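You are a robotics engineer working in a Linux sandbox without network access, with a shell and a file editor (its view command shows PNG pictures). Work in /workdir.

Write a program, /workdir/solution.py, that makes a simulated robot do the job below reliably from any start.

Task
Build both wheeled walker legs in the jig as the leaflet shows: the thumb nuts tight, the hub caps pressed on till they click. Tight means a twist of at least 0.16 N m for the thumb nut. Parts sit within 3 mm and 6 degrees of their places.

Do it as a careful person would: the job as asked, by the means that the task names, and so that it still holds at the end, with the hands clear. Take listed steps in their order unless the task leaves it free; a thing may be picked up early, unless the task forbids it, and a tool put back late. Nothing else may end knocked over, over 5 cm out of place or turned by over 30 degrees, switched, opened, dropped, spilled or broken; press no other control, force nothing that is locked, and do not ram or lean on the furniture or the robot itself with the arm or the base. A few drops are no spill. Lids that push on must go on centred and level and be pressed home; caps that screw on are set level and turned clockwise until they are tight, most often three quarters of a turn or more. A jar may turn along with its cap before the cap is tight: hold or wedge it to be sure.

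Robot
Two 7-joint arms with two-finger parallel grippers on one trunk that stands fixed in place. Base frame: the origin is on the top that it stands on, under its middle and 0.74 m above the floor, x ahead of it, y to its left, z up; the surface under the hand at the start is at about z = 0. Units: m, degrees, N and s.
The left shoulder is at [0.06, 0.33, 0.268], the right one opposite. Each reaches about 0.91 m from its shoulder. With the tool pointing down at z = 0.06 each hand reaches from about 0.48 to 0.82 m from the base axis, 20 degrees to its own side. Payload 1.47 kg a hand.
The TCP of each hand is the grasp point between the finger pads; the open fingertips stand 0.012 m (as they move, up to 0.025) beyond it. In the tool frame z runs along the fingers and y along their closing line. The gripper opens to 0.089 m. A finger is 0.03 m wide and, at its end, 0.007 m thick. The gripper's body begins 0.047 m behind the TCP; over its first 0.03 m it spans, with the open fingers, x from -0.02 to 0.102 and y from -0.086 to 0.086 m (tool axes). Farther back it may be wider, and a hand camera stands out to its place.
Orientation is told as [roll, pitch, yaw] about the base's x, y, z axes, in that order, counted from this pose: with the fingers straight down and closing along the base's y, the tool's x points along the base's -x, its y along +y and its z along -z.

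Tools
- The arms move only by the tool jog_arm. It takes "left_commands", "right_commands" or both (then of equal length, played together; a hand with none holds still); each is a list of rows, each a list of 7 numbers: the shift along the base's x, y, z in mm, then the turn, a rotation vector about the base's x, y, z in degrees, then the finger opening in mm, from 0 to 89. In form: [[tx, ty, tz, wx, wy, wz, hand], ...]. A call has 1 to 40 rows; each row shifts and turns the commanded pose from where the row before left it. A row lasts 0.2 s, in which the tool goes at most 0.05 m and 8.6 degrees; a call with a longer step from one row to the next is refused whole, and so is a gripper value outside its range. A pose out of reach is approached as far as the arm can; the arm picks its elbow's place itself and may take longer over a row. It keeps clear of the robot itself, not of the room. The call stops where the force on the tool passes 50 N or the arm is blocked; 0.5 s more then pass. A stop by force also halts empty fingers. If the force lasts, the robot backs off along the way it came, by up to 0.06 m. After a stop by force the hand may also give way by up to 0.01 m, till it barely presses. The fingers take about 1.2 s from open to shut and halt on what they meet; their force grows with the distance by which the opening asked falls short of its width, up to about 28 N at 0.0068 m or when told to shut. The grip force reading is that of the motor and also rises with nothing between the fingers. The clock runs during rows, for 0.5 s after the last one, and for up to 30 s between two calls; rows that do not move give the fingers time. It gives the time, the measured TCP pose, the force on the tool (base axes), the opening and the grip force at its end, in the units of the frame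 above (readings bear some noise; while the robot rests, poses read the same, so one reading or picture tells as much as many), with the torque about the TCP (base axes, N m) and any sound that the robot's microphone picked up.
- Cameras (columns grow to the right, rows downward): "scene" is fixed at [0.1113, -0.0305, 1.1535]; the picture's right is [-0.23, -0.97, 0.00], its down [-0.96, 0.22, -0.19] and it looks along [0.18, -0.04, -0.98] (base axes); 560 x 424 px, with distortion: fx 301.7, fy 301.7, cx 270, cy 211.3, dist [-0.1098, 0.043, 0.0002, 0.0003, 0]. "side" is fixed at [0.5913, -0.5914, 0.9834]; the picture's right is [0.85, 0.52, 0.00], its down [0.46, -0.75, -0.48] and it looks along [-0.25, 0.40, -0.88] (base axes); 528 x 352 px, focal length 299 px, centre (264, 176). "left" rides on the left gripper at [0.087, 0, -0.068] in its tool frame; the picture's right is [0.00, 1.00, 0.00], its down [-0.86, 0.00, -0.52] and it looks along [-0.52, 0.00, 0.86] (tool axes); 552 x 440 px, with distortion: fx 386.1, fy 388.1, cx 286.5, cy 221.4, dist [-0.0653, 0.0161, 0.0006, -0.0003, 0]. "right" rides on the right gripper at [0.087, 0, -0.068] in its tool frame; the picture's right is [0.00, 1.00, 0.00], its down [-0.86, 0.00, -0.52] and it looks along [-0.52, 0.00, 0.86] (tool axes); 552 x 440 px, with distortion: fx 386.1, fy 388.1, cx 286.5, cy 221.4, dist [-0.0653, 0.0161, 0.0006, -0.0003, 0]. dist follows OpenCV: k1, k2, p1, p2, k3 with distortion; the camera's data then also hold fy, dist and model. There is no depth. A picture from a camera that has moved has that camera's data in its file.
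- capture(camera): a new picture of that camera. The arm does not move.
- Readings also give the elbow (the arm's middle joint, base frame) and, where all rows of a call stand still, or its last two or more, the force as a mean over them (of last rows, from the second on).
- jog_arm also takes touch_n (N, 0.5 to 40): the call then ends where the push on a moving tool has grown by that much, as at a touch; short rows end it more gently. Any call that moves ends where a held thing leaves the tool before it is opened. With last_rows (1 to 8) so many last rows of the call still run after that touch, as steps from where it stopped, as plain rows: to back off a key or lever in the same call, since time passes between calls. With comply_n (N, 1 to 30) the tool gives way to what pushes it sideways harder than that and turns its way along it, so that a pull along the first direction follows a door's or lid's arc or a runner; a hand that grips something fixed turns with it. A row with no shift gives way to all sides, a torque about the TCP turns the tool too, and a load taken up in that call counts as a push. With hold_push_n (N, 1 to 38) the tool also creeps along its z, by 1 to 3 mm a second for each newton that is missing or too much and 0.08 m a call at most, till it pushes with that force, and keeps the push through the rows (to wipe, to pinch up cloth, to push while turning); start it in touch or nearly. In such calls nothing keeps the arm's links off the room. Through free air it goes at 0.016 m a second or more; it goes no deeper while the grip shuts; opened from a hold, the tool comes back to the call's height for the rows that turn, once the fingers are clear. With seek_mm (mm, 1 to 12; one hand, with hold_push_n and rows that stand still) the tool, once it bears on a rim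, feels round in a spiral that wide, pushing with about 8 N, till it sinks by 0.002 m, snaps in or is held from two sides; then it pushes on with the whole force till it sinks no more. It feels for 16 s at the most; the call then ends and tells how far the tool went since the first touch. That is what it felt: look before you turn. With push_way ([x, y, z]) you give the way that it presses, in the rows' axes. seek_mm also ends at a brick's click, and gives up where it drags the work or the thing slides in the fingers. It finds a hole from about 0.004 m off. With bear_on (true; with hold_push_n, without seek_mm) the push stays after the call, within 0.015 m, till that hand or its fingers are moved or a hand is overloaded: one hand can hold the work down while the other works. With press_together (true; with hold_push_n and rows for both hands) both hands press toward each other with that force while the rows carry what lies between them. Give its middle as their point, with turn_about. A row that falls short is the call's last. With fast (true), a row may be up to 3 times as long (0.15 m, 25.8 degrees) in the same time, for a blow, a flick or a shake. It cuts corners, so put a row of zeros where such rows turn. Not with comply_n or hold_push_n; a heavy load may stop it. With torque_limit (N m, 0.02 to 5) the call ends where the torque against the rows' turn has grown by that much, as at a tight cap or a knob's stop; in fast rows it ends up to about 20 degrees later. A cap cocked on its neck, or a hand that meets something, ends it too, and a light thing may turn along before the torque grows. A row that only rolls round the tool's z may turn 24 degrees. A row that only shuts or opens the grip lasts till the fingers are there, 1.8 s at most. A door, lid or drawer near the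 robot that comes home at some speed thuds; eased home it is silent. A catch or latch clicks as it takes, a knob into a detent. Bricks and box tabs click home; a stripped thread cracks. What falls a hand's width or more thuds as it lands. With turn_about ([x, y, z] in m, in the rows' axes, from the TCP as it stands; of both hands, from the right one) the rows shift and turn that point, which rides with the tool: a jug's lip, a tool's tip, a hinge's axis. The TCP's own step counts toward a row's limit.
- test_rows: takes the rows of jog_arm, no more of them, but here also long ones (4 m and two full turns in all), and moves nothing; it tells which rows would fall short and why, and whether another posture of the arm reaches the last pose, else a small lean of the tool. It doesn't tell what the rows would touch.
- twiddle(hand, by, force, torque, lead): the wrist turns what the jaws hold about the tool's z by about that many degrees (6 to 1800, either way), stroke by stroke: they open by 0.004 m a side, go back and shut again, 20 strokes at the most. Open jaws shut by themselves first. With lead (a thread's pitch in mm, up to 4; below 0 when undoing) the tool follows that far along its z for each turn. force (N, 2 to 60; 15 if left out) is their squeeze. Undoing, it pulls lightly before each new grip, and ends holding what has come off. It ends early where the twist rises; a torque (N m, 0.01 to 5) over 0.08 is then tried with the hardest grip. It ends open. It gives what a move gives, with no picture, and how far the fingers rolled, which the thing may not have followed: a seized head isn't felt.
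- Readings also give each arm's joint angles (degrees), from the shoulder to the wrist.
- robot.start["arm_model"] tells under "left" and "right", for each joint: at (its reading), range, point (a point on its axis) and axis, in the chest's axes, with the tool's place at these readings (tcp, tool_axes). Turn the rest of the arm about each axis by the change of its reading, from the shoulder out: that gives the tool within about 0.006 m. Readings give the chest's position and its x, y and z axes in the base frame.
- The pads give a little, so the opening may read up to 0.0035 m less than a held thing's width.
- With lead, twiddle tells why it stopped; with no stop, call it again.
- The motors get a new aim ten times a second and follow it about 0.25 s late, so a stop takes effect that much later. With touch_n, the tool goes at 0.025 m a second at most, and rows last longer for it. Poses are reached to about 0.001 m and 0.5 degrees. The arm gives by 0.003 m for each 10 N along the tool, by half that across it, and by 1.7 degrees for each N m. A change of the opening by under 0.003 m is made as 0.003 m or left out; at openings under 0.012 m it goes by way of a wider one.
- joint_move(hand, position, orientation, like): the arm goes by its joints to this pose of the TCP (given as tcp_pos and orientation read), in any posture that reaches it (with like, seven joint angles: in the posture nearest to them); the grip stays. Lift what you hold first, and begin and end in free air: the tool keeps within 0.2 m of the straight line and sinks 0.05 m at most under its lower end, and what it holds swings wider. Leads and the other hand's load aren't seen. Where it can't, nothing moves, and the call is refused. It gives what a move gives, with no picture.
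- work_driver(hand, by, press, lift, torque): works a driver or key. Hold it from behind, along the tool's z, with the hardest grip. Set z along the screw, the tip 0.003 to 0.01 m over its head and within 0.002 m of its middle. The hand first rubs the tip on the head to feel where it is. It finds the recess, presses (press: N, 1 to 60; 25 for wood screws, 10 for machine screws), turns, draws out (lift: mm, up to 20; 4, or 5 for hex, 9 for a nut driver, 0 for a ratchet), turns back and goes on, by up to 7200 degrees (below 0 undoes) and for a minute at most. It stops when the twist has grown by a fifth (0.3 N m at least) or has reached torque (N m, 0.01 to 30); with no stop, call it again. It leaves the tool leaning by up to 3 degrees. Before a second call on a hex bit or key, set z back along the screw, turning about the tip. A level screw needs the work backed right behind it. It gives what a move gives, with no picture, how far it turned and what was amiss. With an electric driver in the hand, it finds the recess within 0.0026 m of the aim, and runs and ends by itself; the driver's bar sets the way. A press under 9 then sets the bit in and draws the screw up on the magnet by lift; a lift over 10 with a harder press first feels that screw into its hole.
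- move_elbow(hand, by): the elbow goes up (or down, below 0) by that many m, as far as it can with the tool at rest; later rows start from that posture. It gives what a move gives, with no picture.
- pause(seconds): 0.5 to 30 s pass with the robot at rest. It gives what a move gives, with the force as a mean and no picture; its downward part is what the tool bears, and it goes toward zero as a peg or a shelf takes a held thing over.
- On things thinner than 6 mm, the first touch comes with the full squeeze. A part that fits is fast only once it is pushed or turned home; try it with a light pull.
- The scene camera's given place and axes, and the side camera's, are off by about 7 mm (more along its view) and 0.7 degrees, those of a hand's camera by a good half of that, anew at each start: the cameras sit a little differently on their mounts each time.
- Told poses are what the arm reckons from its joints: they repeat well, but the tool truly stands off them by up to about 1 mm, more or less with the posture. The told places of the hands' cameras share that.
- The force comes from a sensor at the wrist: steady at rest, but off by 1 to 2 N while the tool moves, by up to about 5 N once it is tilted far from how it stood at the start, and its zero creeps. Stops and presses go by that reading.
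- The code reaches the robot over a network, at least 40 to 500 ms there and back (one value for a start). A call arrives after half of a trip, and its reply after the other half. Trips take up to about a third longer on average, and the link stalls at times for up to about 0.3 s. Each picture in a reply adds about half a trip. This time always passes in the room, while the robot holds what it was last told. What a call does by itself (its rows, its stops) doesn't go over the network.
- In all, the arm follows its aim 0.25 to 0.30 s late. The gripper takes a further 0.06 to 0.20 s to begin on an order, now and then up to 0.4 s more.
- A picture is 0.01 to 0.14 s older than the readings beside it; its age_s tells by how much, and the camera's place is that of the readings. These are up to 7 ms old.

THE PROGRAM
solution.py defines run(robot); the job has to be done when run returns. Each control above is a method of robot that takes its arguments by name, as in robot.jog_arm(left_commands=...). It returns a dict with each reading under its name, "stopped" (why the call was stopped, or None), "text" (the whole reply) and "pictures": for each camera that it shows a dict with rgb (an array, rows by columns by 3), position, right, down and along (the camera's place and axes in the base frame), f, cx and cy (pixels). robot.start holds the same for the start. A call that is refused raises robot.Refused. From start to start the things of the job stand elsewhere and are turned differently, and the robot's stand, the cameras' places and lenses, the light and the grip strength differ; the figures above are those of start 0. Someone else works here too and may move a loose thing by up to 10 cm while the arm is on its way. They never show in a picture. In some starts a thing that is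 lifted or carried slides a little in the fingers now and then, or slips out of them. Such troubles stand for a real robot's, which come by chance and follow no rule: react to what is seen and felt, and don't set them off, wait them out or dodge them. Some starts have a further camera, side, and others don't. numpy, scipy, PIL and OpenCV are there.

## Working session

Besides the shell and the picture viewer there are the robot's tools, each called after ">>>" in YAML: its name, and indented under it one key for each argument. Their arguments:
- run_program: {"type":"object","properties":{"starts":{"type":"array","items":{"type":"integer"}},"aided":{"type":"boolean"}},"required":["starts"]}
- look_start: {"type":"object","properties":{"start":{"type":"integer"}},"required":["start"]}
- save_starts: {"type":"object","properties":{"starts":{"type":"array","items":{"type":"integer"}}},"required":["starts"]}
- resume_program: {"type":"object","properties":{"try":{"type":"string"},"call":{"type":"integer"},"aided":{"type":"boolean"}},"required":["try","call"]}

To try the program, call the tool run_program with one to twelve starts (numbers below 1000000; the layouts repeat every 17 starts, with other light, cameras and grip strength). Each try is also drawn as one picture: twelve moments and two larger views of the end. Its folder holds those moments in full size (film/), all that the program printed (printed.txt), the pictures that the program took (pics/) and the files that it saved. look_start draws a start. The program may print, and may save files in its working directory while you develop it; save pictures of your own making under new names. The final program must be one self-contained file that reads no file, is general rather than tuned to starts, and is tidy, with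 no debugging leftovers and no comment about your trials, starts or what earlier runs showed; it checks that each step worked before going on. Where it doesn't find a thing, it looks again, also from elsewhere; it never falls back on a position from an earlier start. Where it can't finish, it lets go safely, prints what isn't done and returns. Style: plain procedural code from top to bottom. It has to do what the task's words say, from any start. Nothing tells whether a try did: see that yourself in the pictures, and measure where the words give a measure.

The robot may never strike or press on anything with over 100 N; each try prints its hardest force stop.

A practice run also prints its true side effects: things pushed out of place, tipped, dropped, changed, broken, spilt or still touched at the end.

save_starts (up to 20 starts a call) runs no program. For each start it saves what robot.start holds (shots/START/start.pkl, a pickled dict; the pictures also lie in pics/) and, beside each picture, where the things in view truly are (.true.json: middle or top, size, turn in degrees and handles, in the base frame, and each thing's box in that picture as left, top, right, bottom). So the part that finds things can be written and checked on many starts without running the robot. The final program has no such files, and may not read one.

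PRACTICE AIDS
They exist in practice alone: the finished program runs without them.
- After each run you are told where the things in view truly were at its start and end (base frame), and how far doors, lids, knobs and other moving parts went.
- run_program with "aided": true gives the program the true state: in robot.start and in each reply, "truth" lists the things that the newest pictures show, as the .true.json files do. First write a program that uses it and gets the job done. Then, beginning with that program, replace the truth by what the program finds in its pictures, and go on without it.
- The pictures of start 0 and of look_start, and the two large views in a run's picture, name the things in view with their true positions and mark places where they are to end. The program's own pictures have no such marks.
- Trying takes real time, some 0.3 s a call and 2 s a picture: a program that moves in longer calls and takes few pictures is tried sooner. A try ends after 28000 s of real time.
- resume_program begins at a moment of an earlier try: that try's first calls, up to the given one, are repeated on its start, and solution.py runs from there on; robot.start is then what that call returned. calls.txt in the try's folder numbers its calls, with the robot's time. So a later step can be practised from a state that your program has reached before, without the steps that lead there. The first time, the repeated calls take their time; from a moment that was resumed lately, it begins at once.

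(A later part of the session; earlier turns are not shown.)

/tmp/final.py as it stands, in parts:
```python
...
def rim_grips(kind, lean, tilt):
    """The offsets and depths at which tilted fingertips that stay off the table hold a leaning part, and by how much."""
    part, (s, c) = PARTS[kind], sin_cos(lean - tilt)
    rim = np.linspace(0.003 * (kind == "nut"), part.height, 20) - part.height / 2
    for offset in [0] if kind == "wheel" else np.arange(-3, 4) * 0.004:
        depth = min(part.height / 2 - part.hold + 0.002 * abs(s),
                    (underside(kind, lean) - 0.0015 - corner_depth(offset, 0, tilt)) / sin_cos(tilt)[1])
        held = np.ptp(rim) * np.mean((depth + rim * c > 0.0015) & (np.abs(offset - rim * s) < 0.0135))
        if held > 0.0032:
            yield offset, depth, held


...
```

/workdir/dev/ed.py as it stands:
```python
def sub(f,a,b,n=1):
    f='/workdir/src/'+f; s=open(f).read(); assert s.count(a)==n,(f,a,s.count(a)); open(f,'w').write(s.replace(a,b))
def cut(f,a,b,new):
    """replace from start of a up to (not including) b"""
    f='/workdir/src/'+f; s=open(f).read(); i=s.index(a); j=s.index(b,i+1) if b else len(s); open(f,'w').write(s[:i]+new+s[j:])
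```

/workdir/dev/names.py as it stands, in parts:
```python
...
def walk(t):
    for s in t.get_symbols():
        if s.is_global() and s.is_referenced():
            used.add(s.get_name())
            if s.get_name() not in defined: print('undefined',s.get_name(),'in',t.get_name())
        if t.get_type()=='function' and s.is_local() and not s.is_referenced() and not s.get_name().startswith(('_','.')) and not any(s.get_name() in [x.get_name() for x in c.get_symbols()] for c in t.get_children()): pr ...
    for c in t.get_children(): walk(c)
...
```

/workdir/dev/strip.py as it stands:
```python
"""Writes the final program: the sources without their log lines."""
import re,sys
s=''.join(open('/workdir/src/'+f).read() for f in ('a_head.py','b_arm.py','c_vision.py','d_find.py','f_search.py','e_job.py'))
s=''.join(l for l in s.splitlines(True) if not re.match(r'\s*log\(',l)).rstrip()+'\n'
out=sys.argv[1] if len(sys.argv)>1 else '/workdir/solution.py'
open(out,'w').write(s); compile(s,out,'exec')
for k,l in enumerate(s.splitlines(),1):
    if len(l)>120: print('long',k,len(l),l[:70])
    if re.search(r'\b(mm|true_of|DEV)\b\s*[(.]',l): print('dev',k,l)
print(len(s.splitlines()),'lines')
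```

```bash
cd /workdir; cat src/a_head.py src/b_arm.py | grep -v "^\s*log(" | sed -n 1,560p | cut -c1-130 | head -c 29000
```

```text
"""Builds two wheeled walker legs in their jig.

The order is the leaflet's, two of each: leg, spacer, bearing, wheel, bearing,
thumb nut, hub cap. Lengths are in metres and angles in degrees unless noted.
"""
from itertools import product
from types import SimpleNamespace

import cv2
import numpy as np
from scipy.sparse.csgraph import dijkstra
from scipy.spatial.transform import Rotation

HANDS = ("left", "right")
OTHER = {"left": "right", "right": "left"}
SIDE = {"left": 1.0, "right": -1.0}
UP = np.array([0.0, 0.0, 1.0])
DOWN = np.diag([-1.0, 1.0, -1.0])
STILL = np.zeros(3)
HOVER = 0.185

# The jig and a leg, each about its middle, with x pointing away from the axle.
PLATE = np.array([0.1504, 0.1095, 0.012])
POCKET_Y = 0.072
AXLE_X, AXLE_TOP = -0.115, 0.090
HOLES_X = np.arange(5) * 0.025 - 0.015
PEG_PITCH, PEG_SEAT = 0.058, 0.020

# The table's edges, from the middle of the jig, which is screwed to it; walls stand at all but the near one.
TABLE_NEAR, TABLE_FAR, TABLE_SIDE = -0.44, 0.40, 0.632

# How many there are, radius, height, width at the grip, and how far over its foot the fingertips take it.
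PARTS = {
    "leg": SimpleNamespace(count=2, radius=0.016, height=0.028, width=0.0254, hold=0.005),
    "spacer": SimpleNamespace(count=2, radius=0.008, height=0.012, width=0.016, hold=0.003),
    "bearing": SimpleNamespace(count=4, radius=0.011, height=0.007, width=0.022, hold=0.0012),
    "wheel": SimpleNamespace(count=2, radius=0.0625, height=0.036, width=0.046, hold=0.023),
    "nut": SimpleNamespace(count=2, radius=0.013, height=0.0126, width=0.026, hold=0.0035),
    "cap": SimpleNamespace(count=2, radius=0.023, height=0.026, width=0.046, hold=0.008),
    "board": SimpleNamespace(count=2, radius=0.0275, height=0.012),
}

# The leaflet's steps, each with the height at which the part's foot ends.
STEPS = [("leg", 0.012), ("spacer", 0.040), ("bearing", 0.052), ("wheel", 0.053),
         ("bearing", 0.083), ("nut", 0.091), ("cap", 0.083)]

# What is known of the robot and the room; filled in by run().
world = SimpleNamespace()


class Thing(SimpleNamespace):
    """A record that equals only itself."""
    __eq__, __ne__, __hash__ = object.__eq__, object.__ne__, object.__hash__


class Stuck(Exception):
    """The job cannot go on."""


class Dropped(Exception):
    """The held part has left the fingers."""


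def spin(degrees):
    """The matrix of a turn about the vertical."""
    c, s = np.cos(np.radians(degrees)), np.sin(np.radians(degrees))
    return np.array([[c, -s, 0], [s, c, 0], [0, 0, 1]])


def turn(vector):
    """The matrix of a rotation vector in radians."""
    return Rotation.from_rotvec(vector).as_matrix()


def wrap(degrees):
    return (degrees + 180.0) % 360.0 - 180.0


def apart(a, b):
    """The distance between two points as seen from above."""
    return float(np.hypot(a[0] - b[0], a[1] - b[1]))


def at_height(p, z):
    return np.array([p[0], p[1], z])


def new_thing(kind, p, yaw=0.0):
    """A thing on the table: p is the middle of its foot."""
    return Thing(kind=kind, p=np.array(p, float), yaw=float(yaw), built=False)


def on_thing(thing, points):
    """Points given in a thing's own axes, in the base frame."""
    return np.asarray(points, float) @ spin(thing.yaw).T + thing.p


def seen_from(thing, points):
    """Points given in the base frame, in a thing's own axes."""
    return (np.asarray(points, float) - thing.p) @ spin(thing.yaw)


# ---------------------------------------------------------------- the arms' shape

SHOULDER = {hand: np.array([0.06, 0.33 * SIDE[hand], 0.268]) for hand in HANDS}
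SIGNS = {"left": np.array([-1.0, 1, -1, 1, -1, 1, -1]), "right": np.ones(7)}
LINK_STEP = np.array([[0, 0, 0], [0, 0, 0], [0, 0, 0.293], [0.0525, 0, 0],
                      [-0.0775, 0, 0.3425], [0, 0, 0], [-0.076, 0, 0.097]])
LOW = np.array([-175.0, -116, -175, -3, -175, -95, -175])
HIGH = np.array([175.0, 118, 175, 181, 175, 178, 175])

# Link, two ends and radius, for the right arm; the left one is its mirror image.
CAPSULES = [
    (0, (0, 0, -0.24), (0, 0, -0.06), 0.064), (0, (0, -0.012, 0), (0, 0, 0), 0.060),
    (1, (0, 0.078, 0), (0, 0.072, 0.13), 0.054), (1, (0, 0, 0.13), (0, 0, 0.23), 0.056),
    (2, (0, 0, -0.06), (0.0525, 0.025, 0), 0.054),
    (3, (0, 0.025, 0), (0, -0.074, 0), 0.052), (3, (0, -0.074, 0), (-0.0775, -0.068, 0.085), 0.050),
    (3, (-0.0775, 0, 0.085), (-0.0775, 0, 0.18), 0.050),
    (4, (0, -0.02, -0.14), (0, -0.062, -0.07), 0.034), (4, (0, -0.062, -0.07), (0, -0.06, 0), 0.034),
    (5, (0, -0.05, 0), (0, 0.018, 0), 0.046), (5, (0, 0.01, 0), (-0.076, 0, -0.015), 0.046),
    (5, (-0.076, 0, -0.015), (-0.076, 0, 0.11), 0.044),
]
# The mast of the overhead camera, between the arms.
MAST = [((0, 0, 0.02), (0, 0, 0.05), 0.050), ((0.01, 0, 0.097), (-0.085, 0, 0.097), 0.034),
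        ((0.03, -0.014, 0.098), (0.064, -0.014, 0.098), 0.011), ((0.03, 0.014, 0.098), (0.064, 0.014, 0.098), 0.011),
        ((0, 0, 0.10), (-0.17, 0, 0.76), 0.028), ((-0.12, -0.04, 0.81), (-0.12, 0.04, 0.81), 0.065)]


def chain(a, b, radius):
    """Balls (x, y, z, radius) that fill a capsule."""
    a, b = np.array(a, float), np.array(b, float)
    count = 2 + int(np.linalg.norm(b - a) / (0.8 * radius))
    return [(*(a + (b - a) * t), radius) for t in np.linspace(0, 1, count)]


LINK_BALLS = np.array([(link, *ball) for link, *capsule in CAPSULES for ball in chain(*capsule)])
MAST_BALLS = np.array([ball for capsule in MAST for ball in chain(*capsule)])
WRIST_BALLS = np.array([(0, 0, -0.15, 0.046), (0, 0, -0.247, 0.115)])


def tip_depth(opening):
    """How far the fingertips stand beyond the TCP."""
    return float(np.interp(opening, [0, 0.008, 0.018, 0.036, 0.046, 0.060, 0.075, 0.089],
                           [0.0242, 0.0249, 0.0253, 0.0245, 0.0233, 0.0210, 0.0173, 0.0121]))


def gripper_balls(opening):
    """The fingers, the gripper's body and its camera as balls in the tool frame."""
    tip, half = tip_depth(opening), opening / 2
    balls = [(0.093, 0, -0.085, 0.026), (0.095, 0, -0.105, 0.024), (0.055, 0, -0.11, 0.020),
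             (-0.045, 0, -0.11, 0.034)]
    for s in (-1, 1):
        balls += [(x, s * (half + 0.0035), tip - back, 0.0045)
                  for x in (-0.011, 0, 0.011) for back in (0.0045, 0.013)]
        balls += [(x, s * (half + 0.006), tip - back, 0.009) for x in (-0.007, 0.007) for back in (0.026, 0.040)]
        balls += [(0, s * (half + 0.016), tip - 0.056, 0.018), (0, s * (0.040 + 0.3 * opening), -0.062, 0.021),
                  (0, s * 0.02, -0.071, 0.024), (0, s * 0.045, -0.09, 0.025), (0, s * 0.02, -0.11, 0.040)]
    return np.array(balls)


def link_frames(hand, joints):
    """Origins and axes of the seven links and the tool, for each row of joint angles."""
    q = np.radians(np.atleast_2d(joints)) * SIGNS[hand]
    p, R = np.tile(SHOULDER[hand], (len(q), 1)), np.tile(np.eye(3), (len(q), 1, 1))
    origins, axes = np.empty((len(q), 8, 3)), np.empty((len(q), 8, 3, 3))
    for i in range(7):
        p = p + R @ LINK_STEP[i]
        c, s = np.cos(q[:, i, None]), np.sin(q[:, i, None])
        x, y, z = R[:, :, 0], R[:, :, 1], R[:, :, 2]
        R = np.stack([c * x - s * z, y, s * x + c * z] if i % 2 else [c * x + s * y, c * y - s * x, z], 2)
        origins[:, i], axes[:, i] = p, R
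    origins[:, 7], axes[:, 7] = p + 0.1498 * R[:, :, 2], R * [-1, -1, 1]
    return origins, axes


def jacobian(hand, origins, axes):
    pivots = np.stack([axes[:, i, :, 1 if i % 2 else 2] for i in range(7)], 1) * SIGNS[hand][:, None]
    return np.concatenate([np.cross(pivots, origins[:, 7:] - origins[:, :7]), 0.25 * pivots], 2).transpose(0, 2, 1)


def solve_joints(hand, p, R, seeds, rounds=25):
    """Joint angles for tool poses, each near its seed, and which of them were found."""
    q = np.array(np.atleast_2d(seeds), float)
    for k in range(rounds + 1):
        origins, axes = link_frames(hand, q)
        twist = Rotation.from_matrix(R @ axes[:, 7].transpose(0, 2, 1)).as_rotvec()
        error = np.hstack([p - origins[:, 7], 0.25 * twist])
        size = np.linalg.norm(error, axis=1)
        if k == rounds or size.max() < 1e-5:
            break
        J = jacobian(hand, origins, axes)
        damping = (1e-6 + 0.05 * size[:, None, None] ** 2) * np.eye(6)
        step = J.transpose(0, 2, 1) @ np.linalg.solve(J @ J.transpose(0, 2, 1) + damping, error[:, :, None])
        q += np.degrees(step[:, :, 0])
        q[:, ::2] = wrap(q[:, ::2])
        q[:, 1::2] = np.clip(q[:, 1::2], LOW[1::2], HIGH[1::2])
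    return q, (size < 3e-4) & (q >= LOW).all(1) & (q <= HIGH).all(1)


def part_balls(kind):
    """A part as balls in its own axes."""
    if kind == "leg":
        return np.array(chain((-0.12, 0, 0.014), (0.12, 0, 0.014), 0.018)
                        + chain((AXLE_X, 0, 0.04), (AXLE_X, 0, 0.085), 0.008))
    if kind == "wheel":
        return np.array([(*p, 0.016) for p in circle(0.0465, 0.016, 16)] + [(0, 0, 0.02, 0.02)])
    return np.array([(0, 0, PARTS[kind].height / 2, PARTS[kind].radius)])


def laden(hand):
    return world.grip is not None and world.grip.hand == hand


def arm_balls(hand, joints, with_load=True):
    """Centres, radii and link numbers of the balls that cover an arm and what it holds."""
    origins, axes = link_frames(hand, joints)
    tool = gripper_balls(world.opening[hand])
    if with_load and laden(hand):
        load = part_balls(world.grip.thing.kind)
        tool = np.vstack([tool, np.c_[load[:, :3] @ world.grip.axes.T + world.grip.at, load[:, 3]]])
    link = np.r_[LINK_BALLS[:, 0], np.full(len(tool), 7)].astype(int)
    local = np.vstack([LINK_BALLS[:, 1:4] * [1, SIGNS[hand][0], 1], tool[:, :3]])
    centres = origins[:, link] + np.einsum("nbij,bj->nbi", axes[:, link], local)
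    return centres, np.r_[LINK_BALLS[:, 4], tool[:, 3]], link


# ---------------------------------------------------------------- keeping clear

def ball_gap(centres, radii, others, other_radii):
    """For each set of balls, the least gap to the other balls."""
    a, b = centres.astype(np.float32), others.astype(np.float32)
    square = (a * a).sum(-1)[..., :, None] + (b * b).sum(-1)[..., None, :] - 2 * a @ np.swapaxes(b, -1, -2)
    return ((np.sqrt(np.maximum(square, 0)) - other_radii.astype(np.float32)).min(-1) - radii).min(-1)


def room_gap(centres, radii):
    """For each set of balls, the least gap to the walls, the leaflet and the mast."""
    from_jig = centres - world.jig.p
    gap = np.minimum(TABLE_SIDE - np.abs(from_jig[..., 1]), TABLE_FAR - from_jig[..., 0])
    x, y, z = np.moveaxis(seen_from(world.leaflet, centres), -1, 0)
    over, beside = np.maximum(0.5 * z - 0.866 * x, z - 0.27), np.abs(y) - world.leaflet.half_width
    leaflet = np.hypot(np.maximum(over, 0), np.maximum(beside, 0)) + np.minimum(np.maximum(over, beside), 0)
    gap = (np.minimum(gap, leaflet) - radii).min(-1)
    return np.minimum(gap, ball_gap(centres, radii, MAST_BALLS[:, :3], MAST_BALLS[:, 3]))


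def footprints(things):
    """Rows of x, y, yaw, half length, half width, corner radius and top for what stands on the table."""
    jig = world.jig
    rows = [(*jig.p[:2], jig.yaw, *PLATE[:2], 0, PLATE[2])]
    rows += [(*on_thing(jig, (x, y, 0))[:2], jig.yaw, 0.024, 0.028, 0, 0.026)
             for x in (-0.123, 0.123) for y in (-POCKET_Y, POCKET_Y)]
    for thing in things:
        x, y, z = thing.p
        if thing.kind == "board":
            rows.append((x, y, thing.yaw, 0.085, 0.0275, 0, 0.012))
            rows += [(*on_thing(thing, (k * PEG_PITCH, 0, 0))[:2], 0, 0, 0, 0.004, 0.026) for k in (-1, 0, 1)]
        elif thing.kind == "leg":
            rows.append((x, y, thing.yaw, 0.135, 0.016, 0, z + 0.028))
            rows.append((*on_thing(thing, (AXLE_X, 0, 0))[:2], 0, 0, 0, 0.004, z + AXLE_TOP))
        else:
            rows.append((x, y, 0, 0, 0, PARTS[thing.kind].radius, z + PARTS[thing.kind].height))
    return np.array(rows)


def table_gap(centres, radii, prints):
    """For each set of balls, the least gap to the footprints."""
    dx, dy = centres[..., 0, None] - prints[:, 0], centres[..., 1, None] - prints[:, 1]
    c, s = np.cos(np.radians(prints[:, 2])), np.sin(np.radians(prints[:, 2]))
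    u, v = np.abs(c * dx + s * dy) - prints[:, 3], np.abs(c * dy - s * dx) - prints[:, 4]
    aside = np.hypot(np.maximum(u, 0), np.maximum(v, 0)) + np.minimum(np.maximum(u, v), 0) - prints[:, 5]
    over = centres[..., 2, None] - prints[:, 6]
    gap = np.hypot(np.maximum(aside, 0), np.maximum(over, 0)) + np.minimum(np.maximum(aside, over), 0)
    return (gap.min(-1) - radii).min(-1)


def arm_gap(hand, joints, others=(), aloft=False):
    """For each posture, the least gap to the room, to itself and to the other arm in the given postures.

    With aloft its load counts too, and the whole hand has to stay above all that stands on the table.
    """
    centres, radii, link = arm_balls(hand, joints, with_load=aloft)
    moving = np.arange(len(link)) > np.flatnonzero(link == 0)[-3]
    gap = room_gap(centres[:, moving], radii[moving])
    for near, far in ((link <= 1, link >= 4), (link == 2, link >= 5), ((link == 3) | (link == 4), link == 7)):
        own = ball_gap(centres[:, near], radii[near], centres[:, far], radii[far])
        gap = np.minimum(gap, 2 * own + 0.012)
    high = (link >= 2) & ((link < 5) | aloft)
    gap = np.minimum(gap, (centres[:, high, 2] - radii[high]).min(1) - 0.108)
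    theirs, their_radii, their_link = arm_balls(OTHER[hand], others if len(others) else np.zeros(7))
    fixed = (their_link == 0) | (len(others) > 0)
    for posture in theirs:
        gap = np.minimum(gap, ball_gap(centres, radii, posture[fixed], their_radii[fixed]))
    return gap


# ---------------------------------------------------------------- readings and straight moves

def tool_axes(yaw, tilt=0.0):
    """Tool axes with the fingers down, tilted about their closing line and then turned."""
    return Rotation.from_euler("yz", [tilt, yaw], degrees=True).as_matrix() @ DOWN


def tcp(hand):
    return np.array(world.now[hand + "_tcp_pos"], float)


def axes_of(hand):
    return Rotation.from_euler("xyz", world.now[hand + "_orientation"], degrees=True).as_matrix() @ DOWN


def joints_of(hand):
    return np.array(world.now[hand + "_joint angles"], float)


def width_of(hand):
    return float(world.now[hand + "_gripper_width"])


def force_on(hand):
    return np.array(world.now[hand + "_wrist_force"], float)


def holds(hand, kind):
    return -0.004 < width_of(hand) - PARTS[kind].width < 0.003


def call(name, **arguments):
    """Makes a call of the robot, keeps its readings and sees that what is held is still there."""
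    world.now = getattr(world.robot, name)(**arguments)
    world.heard += str(world.now.get("heard") or "")
    grip = world.grip
    if grip and ("left the tool" in str(world.now["stopped"]) or not holds(grip.hand, grip.thing.kind)):
        raise Dropped
    return world.now


def jog(hand, rows, **options):
    """Plays rows of (shift, turn); tells why it stopped, if it did."""
    commands = [[float(v) for v in (*shift * 1000, *twist, world.opening[hand] * 1000)] for shift, twist in rows]
    return call("jog_arm", **{hand + "_commands": commands}, **options)["stopped"]


def rolls(degrees):
    """Rows that turn the tool clockwise about the vertical."""
    count = 1 + int(abs(degrees) / 23)
    return [(STILL, -UP * degrees / count) for _ in range(count)]


def twist_to(hand, R):
    return Rotation.from_matrix(R @ axes_of(hand).T).as_rotvec(degrees=True)


def move_by(hand, shift, twist, step, **options):
    count = int(np.clip(np.ceil(max(np.linalg.norm(shift) / step, np.linalg.norm(twist) / 6)), 1, 40))
    return jog(hand, [(shift / count, twist / count)] * count, **options)


def glide(hand, p, R=None, step=0.025, **options):
    """Moves the tool along a straight line."""
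    return move_by(hand, p - tcp(hand), STILL if R is None else twist_to(hand, R), step, **options)


def lower(hand, z, step, force):
    """Lowers the tool until it meets something; tells whether it got down to z."""
    return not glide(hand, at_height(tcp(hand), z), step=step, touch_n=force)


def set_fingers(hand, opening):
    world.opening[hand] = float(np.clip(opening, 0, 0.089))
    if abs(width_of(hand) - world.opening[hand]) > 0.0015:
        jog(hand, [(STILL, STILL)])


def rise(hand, z=HOVER):
    if tcp(hand)[2] < z - 0.001:
        glide(hand, at_height(tcp(hand), z))


# ---------------------------------------------------------------- choosing postures and ways

def slack_of(joints, wrist_room=16):
    """For each posture, how far it is from the joints' limits; the last joint needs more room."""
    return (np.minimum(joints - LOW, HIGH - joints) - np.eye(7)[6] * wrist_room).min(1)


def choose_posture(hand, poses, top=None, rolling=0, backing=0.0):
    """The best of the tool poses (position, axes, penalty), and the joint angles to reach it with.

    With top, the arm is to come straight down on the pose from that height, and the angles are those up there.
    The tool is to have room to roll by so many degrees either way, and to back away from its camera by so much.
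    Poses that the present step has already visited count as worse, so that a second try differs from the first.
    """
    places, turns, penalties = (np.array(column) for column in zip(*poses))
    for p, R in world.visited[hand]:
        alike = (np.linalg.norm(places - p, axis=1) < 0.015) & (np.einsum("nij,ij->n", turns, R) > 2.7)
        penalties = penalties + 3 * alike
    now, rng = joints_of(hand), world.rng
    pick = rng.integers(len(poses), size=420)
    seeds = rng.uniform(LOW, HIGH, (len(pick), 7))
    seeds[:300] = now + rng.normal(size=(300, 7)) * [35, 20, 35, 20, 35, 20, 100]
    seeds[150:300, 4] += 180 * rng.integers(2, size=150)
    best = None
    for spread in (14.0, 6.0, 0.0):
        q, found = solve_joints(hand, places[pick], turns[pick], seeds)
        q, pick = q[found], pick[found]
        if not len(q):
            break
        passed, smooth = [q], np.ones(len(q), bool)
        ascent = UP * np.maximum((top or 0) - places[pick, 2:], 0)
        back = -backing * turns[pick, :, 0]
        for shift in [0.3 * ascent] + [0.68 * ascent + back] * (backing > 0) + [0.65 * ascent, ascent] if top else ():
            q, found = solve_joints(hand, places[pick] + shift, turns[pick], q, 6)
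            smooth &= found & (np.abs(q - passed[-1]).max(1) < 35)
            passed.append(q)
        rolled = [passed[0] + np.eye(7)[6] * angle for angle in (-30, 30) if rolling]
        gap = np.min([arm_gap(hand, posture) for posture in passed + rolled], 0)
        slack = np.min([slack_of(posture, 16 + min(rolling, 90)) for posture in passed], 0)
        ease = np.min([np.linalg.svd(jacobian(hand, *link_frames(hand, posture)), compute_uv=False)[:, -1]
                       for posture in passed], 0)
        cost = (penalties[pick] + (np.abs(q - now) * [1, 1, 1, 0.5, 0.7, 0.5, 0.2]).sum(1) / 150
                + 8 * np.clip(1 - gap / 0.055, 0, None) ** 2 + 3 * np.clip(1 - slack / 20, 0, None) ** 2
                + 4 * np.clip(1 - ease / 0.09, 0, None) ** 2 + 3 * (q[:, 5] < 0) + (q[:, 2] / 80) ** 2)
        fits = smooth & (gap > 0.012) & (slack > 4) & (ease > 0.02) & (arm_gap(hand, q, aloft=True) > 0.006)
        for barred in world.barred[hand]:
            fits &= np.abs(q - barred)[:, :5].max(1) > 30
        order = np.argsort(cost + 50 * ~fits)[:12]
        if fits[order[0]] and (best is None or cost[order[0]] < best.cost):
            k = order[0]
            best = SimpleNamespace(hand=hand, cost=cost[k], joints=q[k], p=places[pick[k]], R=turns[pick[k]],
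                                   backing=backing)
        parents = rng.choice(order, 110)
        seeds = q[parents] + rng.normal(size=(110, 7)) * spread
        pick = np.where(rng.random(110) < 0.3, rng.integers(len(poses), size=110), pick[parents])
    return best


def between(a, b):
    return np.linspace(a, b, 2 + int(np.abs(b - a).max() / 3))


def find_way(hand, goal, others):
    """Postures that lead from the present one to the goal, with straight joint moves between them."""
    start = joints_of(hand)
    ends = arm_gap(hand, [start, goal], others, aloft=True)
    lean = 110 if not laden(hand) else 40 if start[5] * goal[5] > 0 and abs(start[4] - goal[4]) < 150 else 90
    upright = min(np.cos(np.radians(lean)), -link_frames(hand, [start, goal])[1][:, 7, 2, 2].max() - 0.05)

    def free(q, margin):
        from_ends = np.stack([np.abs(q - end).max(1) for end in (start, goal)], 1)
        needed = np.minimum(margin, (ends - 0.003 + from_ends * 0.0004).min(1))
        return (arm_gap(hand, q, others, aloft=True) > needed) & (-link_frames(hand, q)[1][:, 7, 2, 2] > upright)

    if free(between(start, goal), 0.028).all():
        return [start, goal]
    for margin, spread in ((0.028, 25), (0.022, 45), (0.014, 70)):
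        nodes = start + world.rng.random((700, 1)) * (goal - start)
        nodes += world.rng.normal(size=(700, 7)) * spread * world.rng.uniform(0.3, 1.2, (700, 1))
        origins, axes = link_frames(hand, nodes[:350])
        yaws = np.degrees(np.arctan2(-axes[:, 7, 1, 0], -axes[:, 7, 0, 0]))
        places = np.maximum(origins[:, 7], [-1, -1, HOVER + 0.02])
        nodes[:350] = solve_joints(hand, places, np.array([tool_axes(yaw) for yaw in yaws]), nodes[:350], 10)[0]
        nodes = nodes[((nodes > LOW + 5) & (nodes < HIGH - 5)).all(1)]
        nodes = np.vstack([start, goal, nodes[free(nodes, margin + 0.006)][:160]])
        lengths = np.linalg.norm((nodes[:, None] - nodes) * [1, 1, 1, 0.8, 0.6, 0.6, 0.3], axis=2) + 15
        checked = set()
        for _ in range(250):
            before = dijkstra(lengths, indices=0, return_predecessors=True)[1]
            if before[1] < 0:
                break
            way = [1]
            while way[0] != 0:
                way.insert(0, before[way[0]])
            for a, b in zip(way, way[1:]):
                if (a, b) not in checked and not free(between(nodes[a], nodes[b]), margin).all():
                    lengths[a, b] = lengths[b, a] = 0
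                    break
                checked.add((a, b))
            else:
                return list(nodes[way])
    return None


def swing(hand, a, b):
    """Takes the arm by its joints from one posture to another, in halves where the robot refuses the whole."""
    origins, axes = link_frames(hand, b)
    angles = Rotation.from_matrix(axes[0, 7] @ DOWN).as_euler("xyz", degrees=True)
    try:
        reply = call("joint_move", hand=hand, position=origins[0, 7].tolist(), orientation=angles.tolist(),
                     like=b.tolist())
    except world.robot.Refused:
        return np.abs(b - a).max() > 12 and swing(hand, a, (a + b) / 2) and swing(hand, (a + b) / 2, b)
    return not reply["stopped"] and np.abs(joints_of(hand) - b).max() < 25


def follow(hand, way):
    """Takes the arm along a way, in pieces over which the tool goes nearly straight."""
    for a, b in zip(way, way[1:]):
        path = link_frames(hand, np.linspace(a, b, 21))[0][:, 7]
        bow = np.linalg.norm(path - np.linspace(path[0], path[-1], 21), axis=1).max()
        sag = min(path[0, 2], path[-1, 2]) - path[:, 2].min()
        stops = np.linspace(a, b, 2 + int(max(bow / 0.13, sag / 0.03)))
        if not all(swing(hand, *piece) for piece in zip(stops, stops[1:])):
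            return False
    return True


def make_room(hand, busy):
    """Parks an arm where it is clear of the other arm's postures."""
    rng, now = world.rng, joints_of(hand)
    rise(hand)
    places = rng.uniform([0.15, 0.12, 0.22], [0.62, 0.62, 0.45], (500, 3)) * [1, SIDE[hand], 1]
    turns = np.array([tool_axes(yaw) for yaw in rng.uniform(-180, 180, 500)])
    q, found = solve_joints(hand, places, turns, now + rng.normal(size=(500, 7)) * [40, 20, 40, 20, 30, 20, 20])
    q = q[found & ((q > LOW + 12) & (q < HIGH - 12)).all(1)]
    q = q[arm_gap(hand, q, aloft=True) > 0.03]
    centres, radii, link = arm_balls(hand, q)
    theirs, their_radii, _ = arm_balls(OTHER[hand], busy)
    moving = link > 0
    away = np.min([ball_gap(centres[:, moving], radii[moving], posture, their_radii) for posture in theirs], 0)
    cost = (np.abs(q - now)[:, :6].sum(1) / 200 + 8 * np.clip(1 - away / 0.16, 0, None) ** 2
            + 3 * np.clip(1 - arm_gap(hand, q) / 0.06, 0, None))
    for goal in q[np.argsort(cost)[:4]]:
        way = find_way(hand, goal, [joints_of(OTHER[hand])])
        if way and follow(hand, way):
            return True
    return False


def travel(plan, rolling=0):
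    """Brings the arm into a planned posture, with the other arm out of its way and of a roll by so many degrees."""
    hand, other = plan.hand, OTHER[plan.hand]
    world.visited[hand].append((plan.p, plan.R))
    rise(hand)
    for _ in range(3):
        way = find_way(hand, plan.joints, ())
        if way is None:
            break
        below = solve_joints(hand, plan.p, plan.R, plan.joints)[0]
        rolled = [below + np.eye(7)[6] * angle for angle in range(-rolling, rolling, 30)]
        busy = np.vstack([between(a, b)[::4] for a, b in zip(way, way[1:])] + rolled + [plan.joints, below])
        centres, radii, _ = arm_balls(hand, busy)
        theirs, their_radii, link = arm_balls(other, joints_of(other))
        if ball_gap(centres, radii, theirs[0, link > 0], their_radii[link > 0]).min() < 0.07:
            make_room(other, busy)
        way = find_way(hand, plan.joints, [joints_of(other)])
        if way and arm_gap(hand, busy[-2:], [joints_of(other)]).min() > 0.008 and follow(hand, way):
            return True
    world.barred[hand].append(plan.joints)
    return False
```

```bash
cd /workdir/dev; python3 - <<'E'
from ed import *
sub('../src/e_job.py','"""The offsets and depths at which tilted fingertips that stay off the table hold a leaning part, and by how much."""','"""The offsets and depths at which tilted fingertips clear of the table hold a leaning part, and by how much."""')
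E
cd ..; python3 dev/strip.py /tmp/final.py; python3 - <<'E'
import ast
src=open('/tmp/final.py').read(); t=ast.parse(src)
allload={n.id for n in ast.walk(t) if isinstance(n,ast.Name) and isinstance(n.ctx,ast.Load)}
for f in t.body:
    if isinstance(f,ast.FunctionDef):
        st={n.id for n in ast.walk(f) if isinstance(n,ast.Name) and isinstance(n.ctx,ast.Store)}|{a.arg for a in f.args.args}
        ld={n.id for n in ast.walk(f) if isinstance(n,ast.Name) and isinstance(n.ctx,ast.Load)}
        u=st-ld-{'_'}
        if u: print(f.name,u)
        if f.name not in allload: print('unused fn',f.name)
    elif isinstance(f,ast.Assign):
        for n in ast.walk(f):
            if isinstance(n,ast.Name) and isinstance(n.ctx,ast.Store) and n.id not in allload: print('unused global',n.id)
import builtins
defined={n.id for n in ast.walk(t) if isinstance(n,ast.Name) and isinstance(n.ctx,ast.Store)}|{n.name for n in ast.walk(t) if isinstance(n,(ast.FunctionDef,ast.ClassDef))}|{a.arg for n in ast.walk(t) if isinstance(n,ast.arguments) for a in n.args+([n.vararg] if n.vararg else [])+([n.kwarg] if n.kwarg else [])}|set(dir(builtins))|{'np','cv2','product','SimpleNamespace','dijkstra','Rotation','why'}
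print('undefined',allload-defined)
E
grep -n "truth\|open(\|pickle\|\.n\b" /tmp/final.py; sed -n 1,30p dev/fake.py | cut -c1-200; cat src/c_vision.py | grep -n -A16 "^def look\b\|^def look("
```

```text
2060 lines
unused fn run
undefined set()
"""Kinematic stand-in for the robot, with true vision: checks planning and code paths."""
import sys, os
os.environ['OMP_NUM_THREADS']='1'; os.environ['OPENBLAS_NUM_THREADS']='1'
from offline import *
from types import SimpleNamespace
from scipy.spatial.transform import Rotation
import traceback
def simulate(s, verbose=False, seed=0):
    g=load('d_find.py','f_search.py','e_job.py'); w=setup(g,s); w.rng=np.random.default_rng(seed)
    H=g['HANDS']; st=start(s)
    S=SimpleNamespace(q={h:np.array(st[h+'_joint angles'],float) for h in H},width={h:0.089 for h in H},clock=0.,calls=0,turned=0.,torque=0.,notes=[],mingap=1,step='')
    def note(*a):
        S.notes.append(' '.join(map(str,(S.step,)+a)))
        if verbose: print(S.notes[-1])
    def pose(h):
        o,a=g['link_frames'](h,S.q[h]); return o[0,7],a[0,7]
    def reading(stopped=None):
        r={'stopped':stopped,'text':'','clock':S.clock}
        for h in H:
            p,R=pose(h)
            r.update({h+'_tcp_pos':p,h+'_orientation':Rotation.from_matrix(R@g['DOWN']).as_euler('xyz',degrees=True),h+'_joint angles':S.q[h].copy(),h+'_gripper_width':S.width[h],h+'_wrist_force':[0,0
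        return r
    def check(h,what):
        gap=g['arm_gap'](h,S.q[h],[S.q[g['OTHER'][h]]],aloft=what=='joint')[0]
        if gap<0.004 and gap<S.mingap-0.001: note('gap',h,what,round(gap,4))
        S.mingap=min(S.mingap,gap)
    class Robot:
        class Refused(Exception): pass
        def pause(self,seconds): S.clock+=seconds; return reading()
        def joint_move(self,hand,position,orientation,like):
123:def look(camera, close=False):
124-    call("pause", seconds=0.5)
125-    return make_view(world.robot.capture(camera=camera)["pictures"][camera], camera, close)
126-
127-
128-# ---------------------------------------------------------------- fitting outlines to edges
129-
130-def outline(view, corners):
131-    """Points along a convex shape's outline, as weights on its corners, and their outward normals."""
132-    uv = project(view, corners)
133-    first = cv2.convexHull(uv.astype(np.float32), returnPoints=False)[:, 0]
134-    second = np.roll(first, -1)
135-    sides = uv[second] - uv[first]
136-    lengths = np.linalg.norm(sides, axis=1) + 1e-9
137-    ends = np.cumsum(lengths)
138-    along = np.linspace(0, ends[-1], int(np.clip(ends[-1] / 2.5, 16, 120)), endpoint=False)
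139-    side = np.minimum(np.searchsorted(ends, along, "right"), len(first) - 1)
```

```bash
cd /workdir/dev; export OMP_NUM_THREADS=1; (timeout 200 python3 fake.py 13 2>&1 | grep -- "---\|Error\|Trace" | tail -3) & (timeout 200 python3 fake.py 14 2>&1 | grep -- "---\|Error\|Trace" | tail -3); wait
```

```text
--- 14 seed 0: done clock 837 cpu 28 mingap 0.022 flips 0
--- 13 seed 0: done clock 901 cpu 31 mingap 0.029 flips 1
```

```bash
cd /workdir; python3 dev/strip.py; cp solution.py keep/final_024.py; rm -rf keep/src_024; cp -r src keep/src_024; tail -22 solution.py
```

```text
2060 lines
        p = at_height(tcp(hand), HOVER + 0.08)
        q, found = solve_joints(hand, p, axes_of(hand), joints_of(hand))
        if found[0] and arm_gap(hand, q, [joints_of(OTHER[hand])])[0] > 0.015:
            rise(hand, p[2])


def run(robot):
    world.robot, world.now, world.heard, world.grip = robot, robot.start, "", None
    world.rng, world.things, world.lost_at = np.random.default_rng(0), [], {}
    world.stacks = {POCKET_Y: [], -POCKET_Y: []}
    world.opening, world.mount = dict.fromkeys(HANDS, 0.089), dict.fromkeys(HANDS, np.zeros(6))
    todo = [(kind, seat, pocket) for kind, seat in STEPS for pocket in world.stacks]
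    try:
        get_ready()
        while todo:
            build_step(*todo[0])
            todo.pop(0)
        print("Both walker legs are built.")
    except (Stuck, robot.Refused) as why:
        rest = ", ".join(f"{'left' if pocket > 0 else 'right'} {kind}" for kind, _, pocket in todo)
        print(f"Not finished: {why}. Still to be fitted: {rest}.")
    clear_away()
```

>>> run_program:
  starts: [217,218,219,220,221,222]
  aided: false

```text
start 217: the program ran to its end; ended at 1304 s after 691 calls; force stops 0; side effects: none; picture: runs/024_start217/film.png
truly, at the start (base frame, m): walker leg middle [0.342, -0.239, 0.045], turned -96.0 degrees; spacer middle [0.355, 0.182, 0.026], turned -100.0 degrees; ball bearing middle [0.364, 0.239, 0.024], turned -100.0 degrees; walker wheel middle [0.196, 0.369, 0.018], turned -168.0 degrees; ball bearing middle [0.374, 0.296, 0.024], turned -100.0 degrees; walker leg middle [0.33, -0.3, 0.045], turned -90.0 degrees; spacer middle [0.476, -0.382, 0.026], turned -129.0 degrees; ball bearing middle [0.439, -0.428, 0.024], turned -129.0 degrees; walker wheel middle [0.529, 0.407, 0.018], turned -143.0 degrees; ball bearing middle [0.403, -0.473, 0.024], turned -129.0 degrees; thumb nut middle [0.087, 0.221, 0.006], turned -174.0 degrees; hub cap middle [0.527, 0.243, 0.013], turned 172.0 degrees; thumb nut middle [0.244, -0.416, 0.006], turned -159.0 degrees; hub cap middle [0.32, -0.539, 0.013], turned -173.0 degrees; walker leaflet middle [0.618, -0.054, 0.133], turned -93.0 degrees; right parts board middle [0.439, -0.428, 0.013], turned -129.0 degrees
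truly, at the end (base frame, m): walker leg middle [0.34, 0.012, 0.057], turned -90.0 degrees; ball bearing middle [0.225, 0.012, 0.056], turned -145.0 degrees; walker wheel middle [0.226, -0.131, 0.071], turned -40.0 degrees; ball bearing middle [0.226, -0.132, 0.055], turned -167.0 degrees; walker leg middle [0.341, -0.132, 0.057], turned -90.0 degrees; spacer middle [0.226, -0.132, 0.046], turned -169.0 degrees; ball bearing middle [0.225, 0.012, 0.087], turned -42.0 degrees; walker wheel middle [0.225, 0.012, 0.071], turned 146.0 degrees; ball bearing middle [0.226, -0.131, 0.087], turned -44.0 degrees; thumb nut middle [0.225, 0.012, 0.097], turned -179.0 degrees; hub cap middle [0.225, 0.012, 0.097], turned 127.0 degrees; thumb nut middle [0.226, -0.132, 0.097], turned -169.0 degrees; hub cap middle [0.226, -0.131, 0.096], turned -91.0 degrees; left parts board middle [0.365, 0.239, 0.013], turned -100.0 degrees; walker leaflet middle [0.618, -0.054, 0.133], turned -93.0 degrees; right parts board middle [0.439, -0.428, 0.013], turned -129.0 degrees
Both walker legs are built.

start 218: the program ran to its end; ended at 1286 s after 637 calls; force stops 0; side effects: none; picture: runs/024_start218/film.png
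truly, at the start (base frame, m): walker leg middle [0.344, -0.279, 0.045], turned -93.0 degrees; spacer middle [0.422, 0.17, 0.026], turned -93.0 degrees; ball bearing middle [0.426, 0.228, 0.024], turned -93.0 degrees; walker wheel middle [0.207, 0.243, 0.018], turned 56.0 degrees; ball bearing middle [0.429, 0.286, 0.024], turned -93.0 degrees; walker leg middle [0.265, -0.463, 0.045], turned -177.0 degrees; spacer middle [0.43, -0.354, 0.026], turned -118.0 degrees; ball bearing middle [0.403, -0.405, 0.024], turned -118.0 degrees; walker wheel middle [0.587, 0.299, 0.018], turned 145.0 degrees; ball bearing middle [0.376, -0.456, 0.024], turned -118.0 degrees; thumb nut middle [0.379, 0.1, 0.006], turned -49.0 degrees; hub cap middle [0.346, 0.416, 0.013], turned 40.0 degrees; thumb nut middle [0.591, -0.398, 0.006], turned 128.0 degrees; hub cap middle [0.526, -0.418, 0.013], turned -107.0 degrees; right parts board middle [0.403, -0.405, 0.013], turned -118.0 degrees; walker leaflet middle [0.668, -0.117, 0.133], turned -92.0 degrees
truly, at the end (base frame, m): walker leg middle [0.39, 0.011, 0.057], turned -90.0 degrees; spacer middle [0.275, 0.011, 0.046], turned -58.0 degrees; ball bearing middle [0.275, 0.011, 0.055], turned 176.0 degrees; walker wheel middle [0.275, 0.011, 0.071], turned 36.0 degrees; ball bearing middle [0.275, 0.011, 0.086], turned -157.0 degrees; walker leg middle [0.391, -0.132, 0.057], turned -90.0 degrees; spacer middle [0.276, -0.131, 0.046], turned -28.0 degrees; ball bearing middle [0.276, -0.131, 0.055], turned -38.0 degrees; walker wheel middle [0.276, -0.131, 0.071], turned 75.0 degrees; ball bearing middle [0.276, -0.131, 0.086], turned -37.0 degrees; hub cap middle [0.275, 0.011, 0.096], turned -39.0 degrees; thumb nut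 middle [0.276, -0.131, 0.097], turned -156.0 degrees; hub cap middle [0.276, -0.131, 0.096], turned -57.0 degrees; left parts board middle [0.426, 0.228, 0.013], turned -93.0 degrees; right parts board middle [0.403, -0.405, 0.013], turned -118.0 degrees; walker leaflet middle [0.668, -0.117, 0.133], turned -92.0 degrees
Both walker legs are built.

start 219: the program ran to its end; ended at 1264 s after 628 calls; force stops 0; side effects: none; picture: runs/024_start219/film.png
truly, at the start (base frame, m): walker leg middle [0.414, -0.331, 0.045], turned -94.0 degrees; spacer middle [0.392, 0.162, 0.026], turned -106.0 degrees; ball bearing middle [0.408, 0.218, 0.024], turned -106.0 degrees; walker wheel middle [0.129, 0.123, 0.018], turned -100.0 degrees; ball bearing middle [0.424, 0.273, 0.024], turned -106.0 degrees; walker leg middle [0.35, -0.407, 0.045], turned -89.0 degrees; spacer middle [0.532, -0.446, 0.026], turned -82.0 degrees; ball bearing middle [0.54, -0.503, 0.024], turned -82.0 degrees; walker wheel middle [0.48, 0.026, 0.018], turned 98.0 degrees; ball bearing middle [0.549, -0.561, 0.024], turned -82.0 degrees; thumb nut middle [0.224, -0.329, 0.006], turned -169.0 degrees; hub cap middle [0.612, 0.183, 0.013], turned 64.0 degrees; thumb nut middle [0.626, -0.619, 0.006], turned -148.0 degrees; hub cap middle [0.267, -0.498, 0.013], turned -49.0 degrees; right parts board middle [0.54, -0.503, 0.013], turned -82.0 degrees; walker leaflet middle [0.679, -0.16, 0.133], turned -90.0 degrees
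truly, at the end (base frame, m): walker leg middle [0.391, -0.088, 0.057], turned -90.0 degrees; walker wheel middle [0.275, -0.232, 0.071], turned -168.0 degrees; ball bearing middle [0.275, -0.233, 0.086], turned 157.0 degrees; walker leg middle [0.39, -0.233, 0.057], turned -90.0 degrees; walker wheel middle [0.276, -0.088, 0.071], turned 100.0 degrees; thumb nut middle [0.276, -0.088, 0.097], turned -144.0 degrees; hub cap middle [0.276, -0.088, 0.096], turned 13.0 degrees; thumb nut middle [0.275, -0.233, 0.097], turned -172.0 degrees; hub cap middle [0.275, -0.233, 0.096], turned 32.0 degrees; left parts board middle [0.408, 0.218, 0.013], turned -106.0 degrees; walker leaflet middle [0.679, -0.16, 0.133], turned -90.0 degrees
Both walker legs are built.

start 220: the program ran to its end; ended at 1084 s after 637 calls; force stops 0; side effects: none; picture: runs/024_start220/film.png
truly, at the start (base frame, m): walker leg middle [0.394, -0.223, 0.045], turned -90.0 degrees; spacer middle [0.417, 0.315, 0.026], turned -84.0 degrees; ball bearing middle [0.41, 0.373, 0.024], turned -84.0 degrees; walker wheel middle [0.25, 0.386, 0.018], turned -44.0 degrees; ball bearing middle [0.404, 0.43, 0.024], turned -84.0 degrees; walker leg middle [0.567, -0.411, 0.045], turned 173.0 degrees; spacer middle [0.457, -0.426, 0.026], turned -111.0 degrees; ball bearing middle [0.436, -0.48, 0.024], turned -111.0 degrees; walker wheel middle [0.452, 0.159, 0.018], turned -89.0 degrees; ball bearing middle [0.415, -0.534, 0.024], turned -111.0 degrees; thumb nut middle [0.243, 0.099, 0.006], turned 163.0 degrees; hub cap middle [0.528, 0.317, 0.013], turned -122.0 degrees; thumb nut middle [0.311, -0.366, 0.006], turned 81.0 degrees; hub cap middle [0.286, -0.492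, 0.013], turned -16.0 degrees; walker leaflet middle [0.661, -0.034, 0.133], turned -86.0 degrees; right parts board middle [0.436, -0.48, 0.013], turned -111.0 degrees
truly, at the end (base frame, m): walker leg middle [0.391, 0.012, 0.057], turned -90.0 degrees; ball bearing middle [0.276, 0.011, 0.055], turned -81.0 degrees; walker wheel middle [0.276, -0.131, 0.071], turned 6.0 degrees; ball bearing middle [0.276, 0.011, 0.086], turned -155.0 degrees; walker leg middle [0.391, -0.132, 0.057], turned -90.0 degrees; ball bearing middle [0.276, -0.131, 0.055], turned -4.0 degrees; walker wheel middle [0.276, 0.011, 0.071], turned -129.0 degrees; ball bearing middle [0.276, -0.131, 0.086], turned -5.0 degrees; thumb nut middle [0.276, 0.011, 0.097], turned 159.0 degrees; hub cap middle [0.276, 0.011, 0.096], turned -172.0 degrees; thumb nut middle [0.276, -0.131, 0.097], turned 52.0 degrees; hub cap middle [0.276, -0.131, 0.096], turned 65.0 degrees; walker leaflet middle [0.661, -0.034, 0.133], turned -86.0 degrees; left parts board middle [0.41, 0.373, 0.013], turned -84.0 degrees
Both walker legs are built.

start 221: the program ran to its end; ended at 1214 s after 715 calls; force stops 0; side effects: none; picture: runs/024_start221/film.png
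truly, at the start (base frame, m): walker leg middle [0.387, -0.331, 0.045], turned -98.0 degrees; spacer middle [0.441, 0.179, 0.026], turned -95.0 degrees; ball bearing middle [0.445, 0.237, 0.024], turned -95.0 degrees; walker wheel middle [0.127, 0.144, 0.018], turned 109.0 degrees; ball bearing middle [0.45, 0.295, 0.024], turned -95.0 degrees; walker leg middle [0.31, -0.399, 0.045], turned -90.0 degrees; spacer middle [0.585, -0.464, 0.026], turned -120.0 degrees; ball bearing middle [0.556, -0.514, 0.024], turned -120.0 degrees; walker wheel middle [0.412, 0.06, 0.018], turned -83.0 degrees; ball bearing middle [0.527, -0.565, 0.024], turned -120.0 degrees; thumb nut middle [0.348, 0.183, 0.006], turned 147.0 degrees; hub cap middle [0.539, 0.198, 0.013], turned 164.0 degrees; thumb nut middle [0.268, -0.575, 0.006], turned 3.0 degrees; hub cap middle [0.276, -0.489, 0.013], turned -62.0 degrees; right parts board middle [0.556, -0.514, 0.013], turned -120.0 degrees; walker leaflet middle [0.679, -0.16, 0.133], turned -90.0 degrees
truly, at the end (base frame, m): walker leg middle [0.39, -0.088, 0.057], turned -90.0 degrees; spacer middle [0.275, -0.087, 0.046], turned 180.0 degrees; ball bearing middle [0.275, -0.087, 0.086], turned -105.0 degrees; walker wheel middle [0.276, -0.233, 0.071], turned 77.0 degrees; ball bearing middle [0.276, -0.233, 0.087], turned 82.0 degrees; walker leg middle [0.391, -0.233, 0.057], turned -90.0 degrees; walker wheel middle [0.275, -0.087, 0.071], turned -94.0 degrees; thumb nut middle [0.275, -0.088, 0.097], turned -157.0 degrees; hub cap middle [0.275, -0.087, 0.096], turned 112.0 degrees; thumb nut middle [0.276, -0.232, 0.097], turned -3.0 degrees; hub cap middle [0.276, -0.232, 0.097], turned 1.0 degrees; left parts board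 middle [0.445, 0.237, 0.013], turned -95.0 degrees; walker leaflet middle [0.679, -0.16, 0.133], turned -90.0 degrees
Both walker legs are built.

start 222: the program ran to its end; ended at 1114 s after 654 calls; force stops 0; side effects: none; picture: runs/024_start222/film.png
truly, at the start (base frame, m): walker leg middle [0.397, -0.22, 0.045], turned -88.0 degrees; spacer middle [0.443, 0.304, 0.026], turned -90.0 degrees; ball bearing middle [0.444, 0.362, 0.024], turned -90.0 degrees; walker wheel middle [0.206, 0.231, 0.018], turned -154.0 degrees; ball bearing middle [0.444, 0.42, 0.024], turned -90.0 degrees; walker leg middle [0.423, -0.298, 0.045], turned -87.0 degrees; spacer middle [0.435, -0.371, 0.026], turned -94.0 degrees; ball bearing middle [0.431, -0.429, 0.024], turned -94.0 degrees; walker wheel middle [0.398, 0.141, 0.018], turned -117.0 degrees; ball bearing middle [0.426, -0.487, 0.024], turned -94.0 degrees; thumb nut middle [0.217, 0.089, 0.006], turned 112.0 degrees; hub cap middle [0.677, 0.298, 0.013], turned 150.0 degrees; thumb nut middle [0.271, -0.474, 0.006], turned -174.0 degrees; hub cap middle [0.548, -0.374, 0.013], turned -5.0 degrees; walker leaflet middle [0.679, -0.06, 0.133], turned -90.0 degrees; right parts board middle [0.431, -0.429, 0.013], turned -94.0 degrees
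truly, at the end (base frame, m): walker leg middle [0.39, 0.011, 0.057], turned -90.0 degrees; walker wheel middle [0.275, -0.132, 0.071], turned -145.0 degrees; ball bearing middle [0.275, 0.012, 0.086], turned -116.0 degrees; walker leg middle [0.39, -0.132, 0.057], turned -90.0 degrees; ball bearing middle [0.275, -0.132, 0.055], turned -15.0 degrees; walker wheel middle [0.275, 0.012, 0.071], turned -147.0 degrees; thumb nut middle [0.275, 0.012, 0.097], turned 110.0 degrees; hub cap middle [0.275, -0.132, 0.096], turned 88.0 degrees; hub cap middle [0.275, 0.012, 0.096], turned 51.0 degrees; right parts board middle [0.431, -0.429, 0.013], turned -94.0 degrees; walker leaflet middle [0.679, -0.06, 0.133], turned -90.0 degrees
Both walker legs are built.
```

```bash
cd /workdir; cmp solution.py keep/final_024.py && echo same; ls runs | tail -8; for s in 217 218 219 220 221 222; do echo "== $s"; cat runs/024_start$s/printed.txt; grep -c "snap" runs/024_start$s/calls.txt; grep -ci "thud\|left the tool\|crack" runs/024_start$s/calls.txt; done; tail -3 runs/024_start217/calls.txt | cut -c1-250
```

```text
same
023_start8
023_start9
024_start217
024_start218
024_start219
024_start220
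024_start221
024_start222
== 217
Both walker legs are built.
0
0
== 218
Both walker legs are built.
0
0
== 219
Both walker legs are built.
0
0
== 220
Both walker legs are built.
0
0
== 221
Both walker legs are built.
0
0
== 222
Both walker legs are built.
0
0
687 1301.1 s capture
688 1302.2 s jog_arm
689 1303.8 s jog_arm
```

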